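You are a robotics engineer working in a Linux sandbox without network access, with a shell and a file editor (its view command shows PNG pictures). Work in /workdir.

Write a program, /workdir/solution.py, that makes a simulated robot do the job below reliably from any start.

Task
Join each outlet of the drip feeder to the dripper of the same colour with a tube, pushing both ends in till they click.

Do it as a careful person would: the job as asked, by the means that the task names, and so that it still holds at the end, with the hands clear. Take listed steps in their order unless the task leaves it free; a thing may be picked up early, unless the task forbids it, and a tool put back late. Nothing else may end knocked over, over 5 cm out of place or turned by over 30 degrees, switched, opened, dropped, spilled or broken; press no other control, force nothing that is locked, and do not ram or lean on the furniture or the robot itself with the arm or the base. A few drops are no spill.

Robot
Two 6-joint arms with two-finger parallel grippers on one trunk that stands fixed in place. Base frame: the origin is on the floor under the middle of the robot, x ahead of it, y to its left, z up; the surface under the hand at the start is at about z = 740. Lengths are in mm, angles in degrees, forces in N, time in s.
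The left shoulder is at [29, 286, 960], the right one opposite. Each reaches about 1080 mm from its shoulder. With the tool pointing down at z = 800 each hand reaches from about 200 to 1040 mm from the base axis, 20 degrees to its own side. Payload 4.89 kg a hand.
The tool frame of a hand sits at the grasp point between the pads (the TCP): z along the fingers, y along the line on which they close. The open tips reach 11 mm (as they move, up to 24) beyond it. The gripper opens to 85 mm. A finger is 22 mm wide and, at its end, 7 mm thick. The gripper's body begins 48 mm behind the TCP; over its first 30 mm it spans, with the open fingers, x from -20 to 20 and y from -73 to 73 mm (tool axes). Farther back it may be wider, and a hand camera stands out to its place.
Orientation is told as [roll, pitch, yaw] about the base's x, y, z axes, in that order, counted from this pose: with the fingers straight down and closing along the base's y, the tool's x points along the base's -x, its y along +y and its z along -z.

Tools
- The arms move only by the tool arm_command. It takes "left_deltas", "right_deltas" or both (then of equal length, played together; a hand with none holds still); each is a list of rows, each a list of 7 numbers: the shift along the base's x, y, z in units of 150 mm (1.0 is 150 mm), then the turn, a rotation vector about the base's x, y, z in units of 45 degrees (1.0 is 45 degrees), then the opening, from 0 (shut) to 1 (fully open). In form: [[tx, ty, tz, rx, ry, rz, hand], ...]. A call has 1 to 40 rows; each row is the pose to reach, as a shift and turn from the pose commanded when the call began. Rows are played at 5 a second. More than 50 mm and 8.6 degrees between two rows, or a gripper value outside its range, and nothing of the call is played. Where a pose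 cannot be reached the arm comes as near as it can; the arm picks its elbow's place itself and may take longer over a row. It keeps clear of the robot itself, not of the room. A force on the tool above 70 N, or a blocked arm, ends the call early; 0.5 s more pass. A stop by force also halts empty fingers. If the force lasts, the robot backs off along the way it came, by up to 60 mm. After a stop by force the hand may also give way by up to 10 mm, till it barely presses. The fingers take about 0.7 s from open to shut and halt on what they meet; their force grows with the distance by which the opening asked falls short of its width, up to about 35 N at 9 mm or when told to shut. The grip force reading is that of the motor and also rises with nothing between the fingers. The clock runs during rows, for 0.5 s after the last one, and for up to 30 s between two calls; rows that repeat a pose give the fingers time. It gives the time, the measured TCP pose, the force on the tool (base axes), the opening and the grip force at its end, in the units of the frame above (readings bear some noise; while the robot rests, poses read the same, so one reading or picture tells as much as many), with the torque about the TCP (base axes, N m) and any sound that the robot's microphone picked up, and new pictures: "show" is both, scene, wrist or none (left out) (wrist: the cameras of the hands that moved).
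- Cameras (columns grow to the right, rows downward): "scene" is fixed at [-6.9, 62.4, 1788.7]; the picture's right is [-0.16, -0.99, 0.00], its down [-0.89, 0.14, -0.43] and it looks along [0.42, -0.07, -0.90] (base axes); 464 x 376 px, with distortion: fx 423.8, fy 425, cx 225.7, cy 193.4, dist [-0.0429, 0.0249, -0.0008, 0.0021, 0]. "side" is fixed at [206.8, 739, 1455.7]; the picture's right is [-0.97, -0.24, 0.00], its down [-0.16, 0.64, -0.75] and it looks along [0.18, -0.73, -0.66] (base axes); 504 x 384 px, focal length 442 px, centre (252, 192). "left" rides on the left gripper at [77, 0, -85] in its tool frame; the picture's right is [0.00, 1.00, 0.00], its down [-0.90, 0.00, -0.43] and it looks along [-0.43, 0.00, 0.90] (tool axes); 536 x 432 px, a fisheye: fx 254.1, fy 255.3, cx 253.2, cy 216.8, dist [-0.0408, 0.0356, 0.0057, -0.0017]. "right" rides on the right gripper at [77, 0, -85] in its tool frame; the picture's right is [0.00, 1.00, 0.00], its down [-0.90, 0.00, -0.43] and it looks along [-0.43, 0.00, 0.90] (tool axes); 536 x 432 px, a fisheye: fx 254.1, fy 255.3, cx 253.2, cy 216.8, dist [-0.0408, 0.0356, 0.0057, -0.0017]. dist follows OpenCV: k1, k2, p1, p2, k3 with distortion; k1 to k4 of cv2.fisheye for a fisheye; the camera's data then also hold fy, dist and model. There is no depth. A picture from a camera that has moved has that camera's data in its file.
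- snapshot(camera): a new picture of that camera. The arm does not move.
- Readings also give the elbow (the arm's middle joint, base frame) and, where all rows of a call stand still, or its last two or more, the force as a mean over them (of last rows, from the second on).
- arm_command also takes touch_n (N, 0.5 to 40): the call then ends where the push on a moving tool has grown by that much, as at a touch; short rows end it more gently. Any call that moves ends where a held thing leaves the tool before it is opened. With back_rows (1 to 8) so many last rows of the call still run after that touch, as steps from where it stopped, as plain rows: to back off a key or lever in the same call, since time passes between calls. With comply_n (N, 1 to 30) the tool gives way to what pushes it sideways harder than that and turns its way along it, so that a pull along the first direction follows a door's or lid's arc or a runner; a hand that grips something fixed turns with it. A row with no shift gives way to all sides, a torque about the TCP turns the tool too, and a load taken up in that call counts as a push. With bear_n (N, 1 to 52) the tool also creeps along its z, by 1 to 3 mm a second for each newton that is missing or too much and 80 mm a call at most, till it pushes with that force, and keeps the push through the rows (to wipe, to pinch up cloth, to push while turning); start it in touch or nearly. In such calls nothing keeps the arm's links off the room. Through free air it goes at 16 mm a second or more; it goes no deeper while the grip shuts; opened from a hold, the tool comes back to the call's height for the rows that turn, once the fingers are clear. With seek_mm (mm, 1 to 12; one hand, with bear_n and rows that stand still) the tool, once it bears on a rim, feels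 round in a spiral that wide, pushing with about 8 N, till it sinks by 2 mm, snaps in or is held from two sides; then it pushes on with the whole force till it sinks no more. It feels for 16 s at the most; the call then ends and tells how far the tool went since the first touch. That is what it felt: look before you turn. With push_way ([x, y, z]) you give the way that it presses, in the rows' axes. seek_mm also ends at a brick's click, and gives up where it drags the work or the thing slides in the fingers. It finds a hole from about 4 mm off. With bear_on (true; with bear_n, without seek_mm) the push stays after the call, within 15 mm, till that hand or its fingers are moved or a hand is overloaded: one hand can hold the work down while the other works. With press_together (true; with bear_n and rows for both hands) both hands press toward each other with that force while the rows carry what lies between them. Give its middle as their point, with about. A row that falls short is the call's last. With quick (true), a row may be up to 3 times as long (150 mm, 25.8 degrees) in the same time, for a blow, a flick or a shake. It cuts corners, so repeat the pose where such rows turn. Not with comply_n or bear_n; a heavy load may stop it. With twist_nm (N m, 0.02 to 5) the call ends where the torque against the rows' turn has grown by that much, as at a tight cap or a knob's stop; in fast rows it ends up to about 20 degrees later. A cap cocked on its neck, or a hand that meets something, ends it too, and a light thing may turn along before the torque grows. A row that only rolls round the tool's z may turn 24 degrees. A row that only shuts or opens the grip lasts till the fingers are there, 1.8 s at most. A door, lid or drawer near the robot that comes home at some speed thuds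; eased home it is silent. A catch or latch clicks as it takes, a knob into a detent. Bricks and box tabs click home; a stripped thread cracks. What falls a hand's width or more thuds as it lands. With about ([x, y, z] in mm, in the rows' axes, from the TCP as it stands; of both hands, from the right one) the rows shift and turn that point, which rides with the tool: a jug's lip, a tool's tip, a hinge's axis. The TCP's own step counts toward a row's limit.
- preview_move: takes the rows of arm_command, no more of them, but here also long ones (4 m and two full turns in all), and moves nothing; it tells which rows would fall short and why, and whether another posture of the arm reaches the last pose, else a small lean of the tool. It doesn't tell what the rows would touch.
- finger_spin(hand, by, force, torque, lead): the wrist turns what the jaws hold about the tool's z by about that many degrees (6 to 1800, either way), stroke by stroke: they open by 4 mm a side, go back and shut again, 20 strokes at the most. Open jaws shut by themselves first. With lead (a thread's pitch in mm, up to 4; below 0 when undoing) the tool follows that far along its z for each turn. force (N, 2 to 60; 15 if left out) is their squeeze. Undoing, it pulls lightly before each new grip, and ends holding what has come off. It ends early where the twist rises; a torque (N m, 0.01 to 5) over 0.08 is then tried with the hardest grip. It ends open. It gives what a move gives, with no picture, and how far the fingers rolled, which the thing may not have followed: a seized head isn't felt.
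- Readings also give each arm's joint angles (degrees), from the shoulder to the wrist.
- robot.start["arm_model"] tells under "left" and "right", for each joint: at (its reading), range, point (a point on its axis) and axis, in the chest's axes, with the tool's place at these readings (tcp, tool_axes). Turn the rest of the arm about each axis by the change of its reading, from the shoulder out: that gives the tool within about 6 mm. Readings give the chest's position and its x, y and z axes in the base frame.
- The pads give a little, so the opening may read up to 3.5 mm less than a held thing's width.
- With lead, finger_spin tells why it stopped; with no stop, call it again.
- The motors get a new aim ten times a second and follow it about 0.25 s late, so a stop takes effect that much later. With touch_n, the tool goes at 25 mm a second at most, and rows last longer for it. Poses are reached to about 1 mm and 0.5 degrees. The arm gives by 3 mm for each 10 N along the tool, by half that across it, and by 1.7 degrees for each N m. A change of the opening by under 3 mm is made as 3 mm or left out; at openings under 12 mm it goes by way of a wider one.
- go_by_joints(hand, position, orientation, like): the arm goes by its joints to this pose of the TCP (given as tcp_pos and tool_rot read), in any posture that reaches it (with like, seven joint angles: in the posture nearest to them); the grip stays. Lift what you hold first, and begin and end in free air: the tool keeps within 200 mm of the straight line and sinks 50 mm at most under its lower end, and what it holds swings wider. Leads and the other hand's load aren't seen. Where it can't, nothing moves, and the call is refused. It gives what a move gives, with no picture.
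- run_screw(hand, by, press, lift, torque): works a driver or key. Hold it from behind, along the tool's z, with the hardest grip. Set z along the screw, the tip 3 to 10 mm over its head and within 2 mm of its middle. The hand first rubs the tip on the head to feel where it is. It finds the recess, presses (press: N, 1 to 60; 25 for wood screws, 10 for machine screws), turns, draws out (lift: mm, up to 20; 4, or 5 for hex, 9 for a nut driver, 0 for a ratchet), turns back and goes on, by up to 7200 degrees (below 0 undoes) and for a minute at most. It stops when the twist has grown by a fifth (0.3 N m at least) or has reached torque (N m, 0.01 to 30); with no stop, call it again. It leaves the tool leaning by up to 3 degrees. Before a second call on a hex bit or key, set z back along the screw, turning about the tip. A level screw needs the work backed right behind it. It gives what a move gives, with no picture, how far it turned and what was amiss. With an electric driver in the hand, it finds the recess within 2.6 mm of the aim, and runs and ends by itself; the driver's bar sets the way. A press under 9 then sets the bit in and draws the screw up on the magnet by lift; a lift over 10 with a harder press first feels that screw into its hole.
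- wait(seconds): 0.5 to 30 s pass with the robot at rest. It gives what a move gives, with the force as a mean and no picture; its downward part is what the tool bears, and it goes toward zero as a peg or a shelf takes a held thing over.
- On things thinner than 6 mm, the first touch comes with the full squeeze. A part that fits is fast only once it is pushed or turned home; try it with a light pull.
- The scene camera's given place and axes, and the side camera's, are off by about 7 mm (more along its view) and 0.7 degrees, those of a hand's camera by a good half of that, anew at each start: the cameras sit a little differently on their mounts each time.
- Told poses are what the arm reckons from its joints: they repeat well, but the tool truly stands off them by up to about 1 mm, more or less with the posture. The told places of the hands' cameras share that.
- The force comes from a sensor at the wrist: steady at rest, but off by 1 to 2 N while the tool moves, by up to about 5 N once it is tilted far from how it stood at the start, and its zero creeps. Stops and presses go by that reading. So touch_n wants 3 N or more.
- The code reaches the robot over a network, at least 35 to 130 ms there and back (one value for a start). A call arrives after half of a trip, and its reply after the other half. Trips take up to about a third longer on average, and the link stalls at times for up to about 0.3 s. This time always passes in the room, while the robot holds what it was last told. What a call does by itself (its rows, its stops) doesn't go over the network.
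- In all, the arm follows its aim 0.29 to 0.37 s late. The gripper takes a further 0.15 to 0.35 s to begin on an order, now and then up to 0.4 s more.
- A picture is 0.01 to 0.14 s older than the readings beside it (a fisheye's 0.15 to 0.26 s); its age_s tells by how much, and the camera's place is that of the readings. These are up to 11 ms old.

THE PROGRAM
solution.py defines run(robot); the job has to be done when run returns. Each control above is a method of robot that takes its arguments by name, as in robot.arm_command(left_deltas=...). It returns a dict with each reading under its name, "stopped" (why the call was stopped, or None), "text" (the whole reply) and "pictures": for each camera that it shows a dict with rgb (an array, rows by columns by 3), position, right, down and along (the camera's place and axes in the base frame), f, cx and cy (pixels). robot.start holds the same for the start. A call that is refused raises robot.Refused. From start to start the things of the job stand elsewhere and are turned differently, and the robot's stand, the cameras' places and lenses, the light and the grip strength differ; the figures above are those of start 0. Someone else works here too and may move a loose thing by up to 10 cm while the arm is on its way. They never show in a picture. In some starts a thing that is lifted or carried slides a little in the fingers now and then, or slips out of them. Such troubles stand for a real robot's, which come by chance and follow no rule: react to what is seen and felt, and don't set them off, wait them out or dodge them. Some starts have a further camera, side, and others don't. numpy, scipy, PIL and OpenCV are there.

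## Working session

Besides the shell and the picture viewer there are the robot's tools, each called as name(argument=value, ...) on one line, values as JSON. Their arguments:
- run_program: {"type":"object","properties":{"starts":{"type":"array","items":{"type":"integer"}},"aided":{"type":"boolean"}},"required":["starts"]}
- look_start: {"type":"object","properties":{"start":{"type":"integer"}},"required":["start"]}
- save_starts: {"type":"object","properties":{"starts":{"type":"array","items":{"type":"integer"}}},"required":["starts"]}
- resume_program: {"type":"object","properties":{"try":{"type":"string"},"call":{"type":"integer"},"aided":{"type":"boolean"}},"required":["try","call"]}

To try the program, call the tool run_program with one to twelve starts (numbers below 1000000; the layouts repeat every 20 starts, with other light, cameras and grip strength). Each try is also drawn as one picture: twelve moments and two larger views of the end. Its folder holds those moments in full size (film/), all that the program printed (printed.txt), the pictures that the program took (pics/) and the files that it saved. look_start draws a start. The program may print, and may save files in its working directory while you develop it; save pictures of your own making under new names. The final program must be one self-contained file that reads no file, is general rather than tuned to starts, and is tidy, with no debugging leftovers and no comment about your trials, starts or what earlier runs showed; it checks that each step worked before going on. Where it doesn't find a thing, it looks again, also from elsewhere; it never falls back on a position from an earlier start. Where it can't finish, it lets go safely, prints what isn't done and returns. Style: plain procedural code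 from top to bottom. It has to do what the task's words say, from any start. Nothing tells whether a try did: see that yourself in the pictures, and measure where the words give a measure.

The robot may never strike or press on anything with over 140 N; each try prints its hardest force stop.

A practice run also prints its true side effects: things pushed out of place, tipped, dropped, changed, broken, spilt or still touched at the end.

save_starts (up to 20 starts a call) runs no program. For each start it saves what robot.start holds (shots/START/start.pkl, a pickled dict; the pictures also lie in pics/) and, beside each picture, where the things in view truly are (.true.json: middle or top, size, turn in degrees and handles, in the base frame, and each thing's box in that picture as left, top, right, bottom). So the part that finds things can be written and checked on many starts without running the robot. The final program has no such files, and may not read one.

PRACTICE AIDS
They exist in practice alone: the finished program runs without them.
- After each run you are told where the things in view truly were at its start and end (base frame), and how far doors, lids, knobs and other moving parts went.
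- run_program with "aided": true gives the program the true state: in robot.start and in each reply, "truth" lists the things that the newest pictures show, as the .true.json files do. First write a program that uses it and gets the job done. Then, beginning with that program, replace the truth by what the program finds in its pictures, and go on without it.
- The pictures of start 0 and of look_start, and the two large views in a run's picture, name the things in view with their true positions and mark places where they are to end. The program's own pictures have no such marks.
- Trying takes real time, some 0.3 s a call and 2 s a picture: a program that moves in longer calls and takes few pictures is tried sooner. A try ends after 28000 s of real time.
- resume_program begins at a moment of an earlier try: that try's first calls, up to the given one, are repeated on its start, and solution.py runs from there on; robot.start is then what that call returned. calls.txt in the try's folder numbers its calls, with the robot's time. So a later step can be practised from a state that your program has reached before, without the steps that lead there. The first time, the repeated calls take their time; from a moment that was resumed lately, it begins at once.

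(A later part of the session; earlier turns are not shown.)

```bash
cd /workdir; grep -v "push" runs/014_start0/printed.txt | cut -c1-170 | sed -n 4,70p; grep push runs/014_start0/printed.txt | head -22; echo; grep -v push runs/014_start2/printed.txt | sed -n 5,36p | cut -c1-150
```

```text
   56 drippers [[30.6, 205.2, 81.1], [30.9, 285.1, 81.1], [31.2, 365.0, 81.1], [29.2, -205.4, 81.6], [29.2, -285.6, 81.4], [29.0, -365.7, 81.5]] [4 5 3 1 0 2] wall -556.2
   56 checkpoint call 43
   67 over 6 tubes sure 0.94 missing 0 []
   67 pick [-57.5, 99.5, 6.5, 88.5, 0.0] left sweep 60 15 -10 90.0
   75   fit [-58.5, 99.4, 7.3, 88.8, -3.8] match 0.89
   79   near [-58.1, 101.1, 6.5, 88.2, -0.0] match 0.89
   81   down [ 0.3  0.1 -0.3  0.1 -0.2 -0.2] [-0.5 -0.3 -0.1]
   82   grip 12.9 held [-12.2   0.   27.1 180.   15.2] y 0.8
   84   in hand [ 0.  -0.5  1.1 -0.   6.1] tip 2.4 match 0.85
   84 outlet 3 55 15
   90   in hand [ 0.  -0.7  1.2 -0.   2.5] tip 1.8 match 0.83
   90   socket [-0.   0.4  0.1] clarity 0.24 drift 0.7
   97   hold [-5.9 -9.  41.4] [ 75.   0. 125.] -15 15
  111 checkpoint call 77
  117 over 5 tubes sure 1.00 missing 0 [[-104.0, 103.6, 6.5, 81.0, 0.0]]
  117 pick [-104.0, 103.6, 6.5, 81.0, 0.0] left sweep 60 32 0 82.5
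  124   fit [-103.8, 103.6, 6.9, 80.3, -4.3] match 0.88
  128   near [-103.4, 106.3, 6.5, 80.8, -0.0] match 0.85
  130   down [ 0.1 -0.2 -0.3 -0.1  0.   0.2] [-2.2 -1.4  0.9]
  131   grip 12.9 held [-10.   -0.   29.9 180.   32. ] y -0.0
  133   in hand [ 0.  -0.2  1.  -0.   6.2] tip 2.3 match 0.81
  133 dripper 2 yaw 85 room 11 height 55
  141   in hand [ 0.  -0.1  3.2 -0.  10.7] tip 5.4 match 0.83
  141   socket [1.  0.5 0. ] clarity 0.76 drift 0.1
  153 checkpoint call 106
  159 over 5 tubes sure 1.00 missing 0 []
  159 pick [-189.5, 101.3, 6.5, 88.5, 0.0] left sweep 11 15 0 90.0
  167   fit [-188.4, 101.5, 7.7, 84.6, -2.5] match 0.90
  170   near [-188.6, 103.5, 6.5, 84.2, -0.0] match 0.91
  172   down [-0.4  0.2 -0.  -0.4 -0.1  0. ] [-1.1  0.1  1. ]
  174   grip 12.9 held [-12.9  -0.   24.3 180.   14.9] y -0.2
  176   in hand [ 0.  -0.9  0.3 -0.   4.9] tip 1.4 match 0.88
  176 outlet 4 55 15
  182   in hand [ 0.  -0.8  0.8 -0.   0.8] tip 1.0 match 0.84
  182   socket [0.  0.3 0.1] clarity 0.25 drift 0.8
  189   hold [-4.6 -8.8 40.6] [ 75.  40. 125.] -15 15
  203 checkpoint call 140
  208 over 4 tubes sure 1.00 missing 0 [[-53.7, 150.4, 6.5, 58.5, 0.0]]
  208 pick [-53.7, 150.4, 6.5, 58.5, 0.0] left sweep 60 32 0 60.0
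  215   fit [-53.6, 150.0, 6.5, 55.5, -8.4] match 0.84
  220   near [-51.9, 152.9, 6.5, 58.1, -0.0] match 0.72
  221   down [ 0.5  0.2  0.3 -0.1  0.2  0.2] [-1.4 -1.   0.1]
  223   grip 13.3 held [ -9.2   0.   30.1 180.   31.7] y 0.4
  225   in hand [ 0.  -0.9  1.5 -0.   8.6] tip 3.3 match 0.70
  225 dripper 0 yaw 55 room 11 height 110
  233   in hand [-0.  -0.9 -0.4 -0.  -4.8] tip -1.4 match 0.86
  233   socket [ 0.7  0.7 -0. ] clarity 0.47 drift 0.9
Trying again: a plug did not go into its socket
  440 over 4 tubes sure 1.00 missing 0 [[-52.7, 143.6, 6.5, 51.0, 0.0]]
  440 pick [-52.7, 143.6, 6.5, 51.0, 0.0] left sweep 60 32 0 52.5
  447   fit [-63.3, 153.9, 42.3, 55.5, 4.3] match 0.80
  451   near [-62.9, 154.9, 42.3, 57.9, 4.3] match 0.78
  453   down [ 0.5 -0.  -0.1 -0.2  0.1 -0.1] [-1.8 -2.2  0.9]
  454   grip 12.9 held [ -9.4   0.   29.9 180.   32.1] y 0.4
  456   in hand [ 0.  -1.4  3.  -0.   5.8] tip 4.2 match 0.72
  456 dripper 0 yaw 55 room 11 height 110
  464   in hand [ -0.   -1.   -1.7  -0.  -10.2] tip -3.8 match 0.87
  464   socket [ 0.4  0.1 -0. ] clarity 0.48 drift 1.0
Trying again: a plug did not go into its socket
Traceback (most recent call last):
  File "solution.py", line 1163, in run
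    with_retries(job, finish_tube, number)
    ~~~~~~~~~~~~^^^^^^^^^^^^^^^^^^^^^^^^^^
  File "solution.py", line 1092, in with_retries
    raise RuntimeError("a step failed every time")
RuntimeError: a step failed every time

  102   push 0.0 0.0 depth 4.2 load 3.3 [-0.2 -1.9] False
  103   push 0.0 0.0 depth 8.5 load 10.9 [1.7 1. ] False
  104   push 0.0 0.0 depth 9.8 load 15.5 [ 2.3 -0.7] False
  106   push 0.0 0.0 depth 13.5 load 12.0 [-0.9  1.7] True
  145   push 0.0 0.0 depth 5.4 load 3.1 [-0.   0.4] False
  146   push 0.0 0.0 depth 9.6 load 14.0 [-1.6  1.5] False
  148   push 0.0 0.0 depth 10.6 load 19.8 [-1.8  1.9] False
  149   push 0.0 0.0 depth 14.6 load 18.7 [-2.8 -0.2] True
  193   push 0.0 0.0 depth 4.8 load 3.4 [0.  1.4] False
  194   push 0.0 0.0 depth 9.3 load 11.1 [3.  3.5] False
  195   push 0.0 0.0 depth 10.6 load 15.2 [2.2 1.5] False
  196   push 0.0 0.0 depth 14.2 load 11.5 [-0.8 -2.1] True
  237   push 0.0 0.0 depth 2.9 load 9.9 [0.4 1.3] False
  238   push 0.0 0.0 depth 5.2 load 26.3 [-4.3  4.8] False
  239   push 0.0 0.0 depth 8.2 load 25.4 [-6.2  1.7] False
  241   push 0.0 0.0 depth 11.4 load 25.7 [-8.6  1.2] False
  242   push 0.0 0.0 depth 15.0 load 21.8 [-8.7 -1.2] False
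  243   push 0.0 0.0 depth 15.0 load 31.2 [-4.6  0.6] False
  251   push 2.5 0.0 depth 6.0 load 0.6 [0.8 0.3] False
  252   push 2.5 0.0 depth 12.3 load -0.5 [0.7 0.5] False
  254   push 2.5 0.0 depth 14.2 load 4.3 [0.7 0.9] False
  255   push 2.5 0.0 depth 16.4 load 6.9 [5.1 1. ] False

   52 checkpoint call 40
   62 over 6 tubes sure 0.88 missing 0 []
   62 pick [-57.6, 99.0, 6.5, 92.1, 0.0] left sweep 60 15 -10 90.0
   71   fit [-58.3, 99.6, 8.4, 88.8, -1.9] match 0.89
   75   near [-58.1, 101.5, 6.5, 89.0, 0.0] match 0.92
   76   down [-0.3  0.1 -0.3  0.   0.1  0. ] [ 0.6 -0.3  0.8]
   78   grip 12.7 held [-12.2   0.   27.1 180.   15. ] y 0.2
   80   in hand [ 0.  -0.3 -0.1  0.   4.8] tip 0.9 match 0.86
   80 outlet 3 55 15
   86   in hand [ 0.  -0.1  0.1 -0.   0.7] tip 0.3 match 0.83
   86   socket [-0.   0.5  0.3] clarity 0.23 drift 0.1
   92   hold [-4.7 -6.6 42. ] [ 75.   0. 125.] -15 15
  104 checkpoint call 73
  110 over 5 tubes sure 1.00 missing 0 [[-104.4, 103.2, 6.5, 84.6, 0.0]]
  110 pick [-104.4, 103.2, 6.5, 84.6, 0.0] left sweep 60 32 0 82.5
  118   fit [-104.0, 103.9, 7.6, 80.8, -4.1] match 0.88
  123   near [-103.6, 107.2, 6.5, 81.4, -0.0] match 0.86
  124   down [-0.2  0.2 -0.5  0.2 -0.2 -0.3] [0.5 0.2 0.9]
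  126   grip 12.7 held [ -9.7  -0.   29.8 180.   31.8] y -0.4
  128   in hand [ 0.  -0.5  0.8  0.   3.9] tip 1.6 match 0.85
  128 dripper 2 yaw 85 room 11 height 54
  135   in hand [-0.   0.3  0.1  0.  -0.5] tip -0.0 match 0.88
  135   socket [ 0.7 -0.2 -0. ] clarity 0.61 drift -0.3
  155 checkpoint call 108
  161 over 5 tubes sure 1.00 missing 0 []
  161 pick [-57.9, -184.7, 6.5, 92.1, 0.0] right sweep 60 15 0 90.0
  170   fit [-58.2, -185.3, 6.9, 89.4, 0.0] match 0.82
  174   near [-58.1, -185.1, 6.5, 89.1, -0.0] match 0.90
  176   down [-0.6 -0.8  0.1  0.2 -0.1  0.1] [-1.8  0.2  1.1]
  178   grip 12.7 held [-13.8  -0.   24.8 180.   14.9] y -0.7
  180   in hand [ 0.   0.6  0.2 -0.   1.9] tip 0.6 match 0.81
  180 outlet 2 55 15
```

View /workdir/runs/014_start0/film.png

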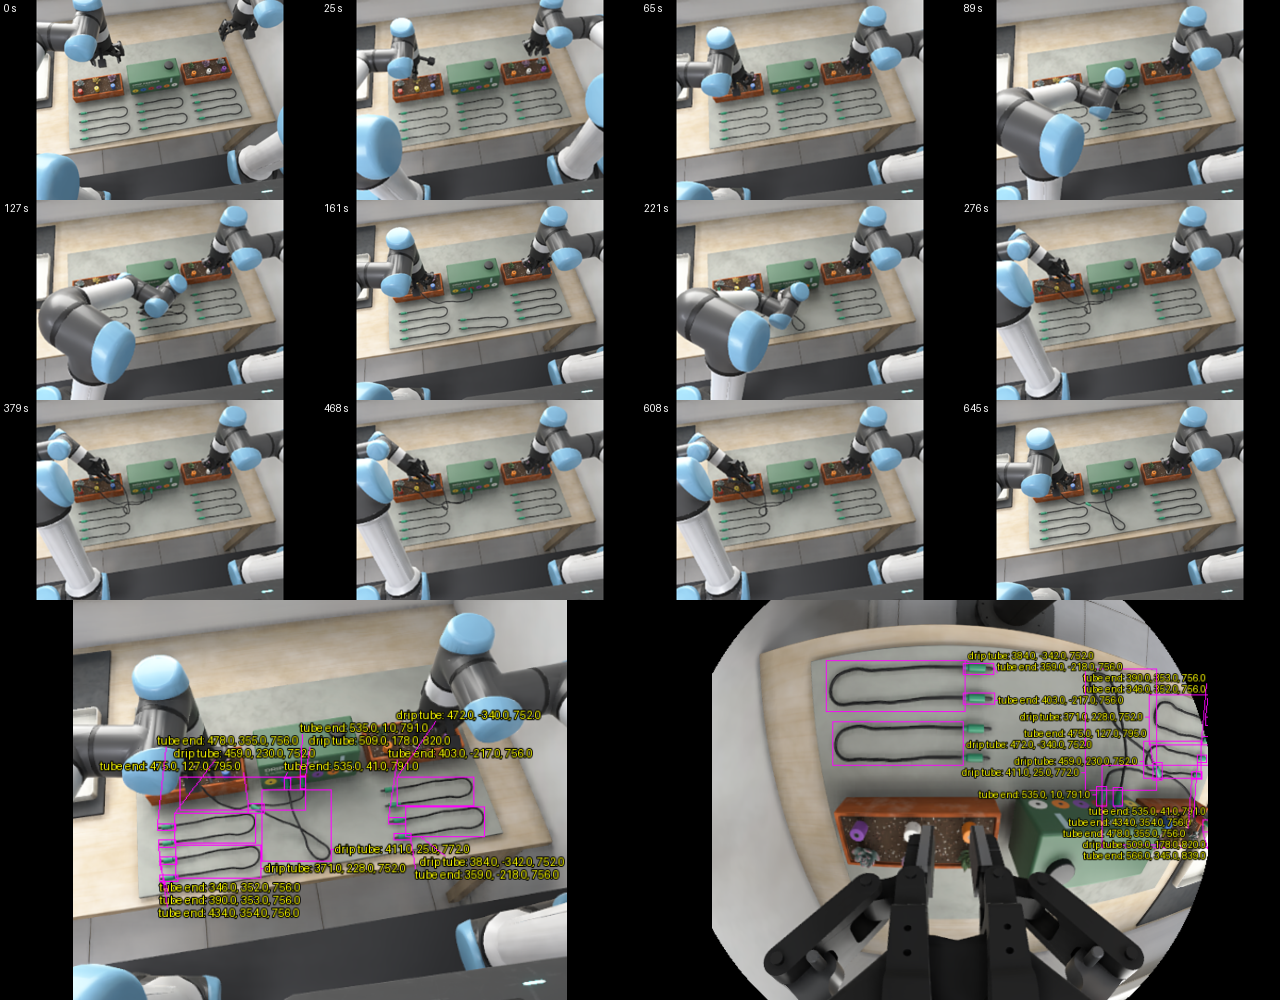

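```bash
cd /workdir && grep push runs/014_start2/printed.txt | sed -n 4,12p; ls runs/010_start0/*.png runs/011_start0/map*.png runs/014_start*/map*; grep -E "pick|outlet|over" runs/010_start0/printed.txt | cut -c1-140; python3 - <<'EOF'
import cv2,glob,numpy as np
fs=sorted(glob.glob('runs/010_start0/map*'))[1:3]+sorted(glob.glob('runs/014_start0/map*'))[1:4]+sorted(glob.glob('runs/014_start2/map*'))[3:6]
ims=[]
for f in fs:
    im=cv2.imread(f)[:250,40:680].copy(); cv2.putText(im,f[5:],(2,12),0,.45,(0,0,255)); ims.append(im)
while len(ims)%2: ims.append(ims[0]*0)
cv2.imwrite('v/a.png',np.vstack([np.hstack(ims[i:i+2]) for i in range(0,len(ims),2)]))
EOF
```

```text
  139   push 0.0 0.0 depth 2.3 load 9.6 [-0.3  2. ] False
  143   push 2.5 0.0 depth 2.3 load 11.7 [-0.3  2.5] False
  148   push -2.5 0.0 depth 4.5 load 3.8 [-1.2 -0.9] False
  149   push -2.5 0.0 depth 8.7 load 13.9 [-0.6  0.3] False
  150   push -2.5 0.0 depth 9.7 load 19.1 [-0.3  3.8] False
  151   push -2.5 0.0 depth 14.2 load 15.3 [0.8 0.1] True
  198   push 0.0 0.0 depth 3.1 load 5.8 [ 3.1 -1.1] False
  199   push 0.0 0.0 depth 7.8 load 15.2 [ 1.8 -0.2] False
  200   push 0.0 0.0 depth 11.6 load 10.4 [1.2 0.1] True
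runs/010_start0/film.png
runs/010_start0/map_0160.png
runs/010_start0/map_0209.png
runs/010_start0/map_0255.png
runs/011_start0/map_0159.png
runs/011_start0/map_0206.png
runs/011_start0/map_0251.png
runs/014_start0/map_0066.png
runs/014_start0/map_0116.png
runs/014_start0/map_0159.png
runs/014_start0/map_0207.png
runs/014_start0/map_0440.png
runs/014_start2/map_0062.png
runs/014_start2/map_0109.png
runs/014_start2/map_0161.png
runs/014_start2/map_0210.png
runs/014_start2/map_0254.png
runs/014_start2/map_0300.png
runs/014_start2/map_0307.png
  160 over 10 plugs [1.96, 1.95, 1.94, 1.94, 1.94] left []
  160 pick [-58.9, -185.5, 6.5, 88.5, 0.0] ('right', 15, 0, np.float64(90.0))
  179 outlet 2 10 15 room 11
  196   probe 0 0 depth 4.5 over 0.0 side -0.0 F 2.6 1.3 0.1 None None
  198   push 13 depth 7.4 over -0.4 side 0.1 F 15.8 4.9 -0.8 None None
  199   push 16 depth 11.3 over -0.5 side 0.1 F 12.5 2.6 -0.7 snap None
  200   eased depth 11.3 over -0.3 side 0.1 F -1.4 -0.1 0.2 None None
  209 over 9 plugs [1.95, 1.93, 1.93, 0.95] left [[-124.9, 45.7, 6.5, 81.0, 0.0]]
  209 pick [-124.9, 45.7, 6.5, 81.0, 0.0] ('right', 32, 0, np.float64(82.5))
  239   probe 0 0 depth 0.2 over 0.3 side -0.6 F 18.8 1.1 1.6 None None
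  243   probe 2.5 0 depth 3.7 over 3.5 side -0.9 F 6.5 1.7 -1.0 None None
  245   push 13 depth 7.6 over 3.3 side -1.0 F 14.8 1.2 -0.3 None None
  246   push 16 depth 11.9 over 3.4 side -1.0 F 12.1 0.9 -1.0 snap None
  247   eased depth 11.8 over 3.6 side -0.9 F -0.1 1.6 -3.2 None None
  256 over 8 plugs [1.95, 1.94, 1.93, 0.95] left []
  256 pick [-162.4, -184.4, 6.5, 96.0, 0.0] ('right', 25, 10, np.float64(97.5))
  274 outlet 0 10 15 room 34
  291   probe 0 0 depth 3.3 over -0.6 side 0.4 F 6.0 0.7 -0.5 None None
  293   push 13 depth 6.9 over -1.1 side 0.5 F 17.1 1.9 -0.3 None None
  294   push 16 depth 9.9 over -1.6 side -0.5 F 15.4 -1.0 -3.8 None None
  295   push 19 depth 11.7 over -1.9 side -1.0 F 20.3 2.4 -6.4 None None
  296   push 22 depth 14.3 over -2.1 side -1.5 F 20.4 2.1 -5.1 None None
  297   eased depth 14.3 over -1.5 side -1.5 F -0.6 -2.1 -4.7 None None
    plug_into_outlet(job, hand, job.outlet_for[number])
  File "solution.py", line 982, in plug_into_outlet
    raise RuntimeError("a plug did not go into its outlet")
RuntimeError: a plug did not go into its outlet
```

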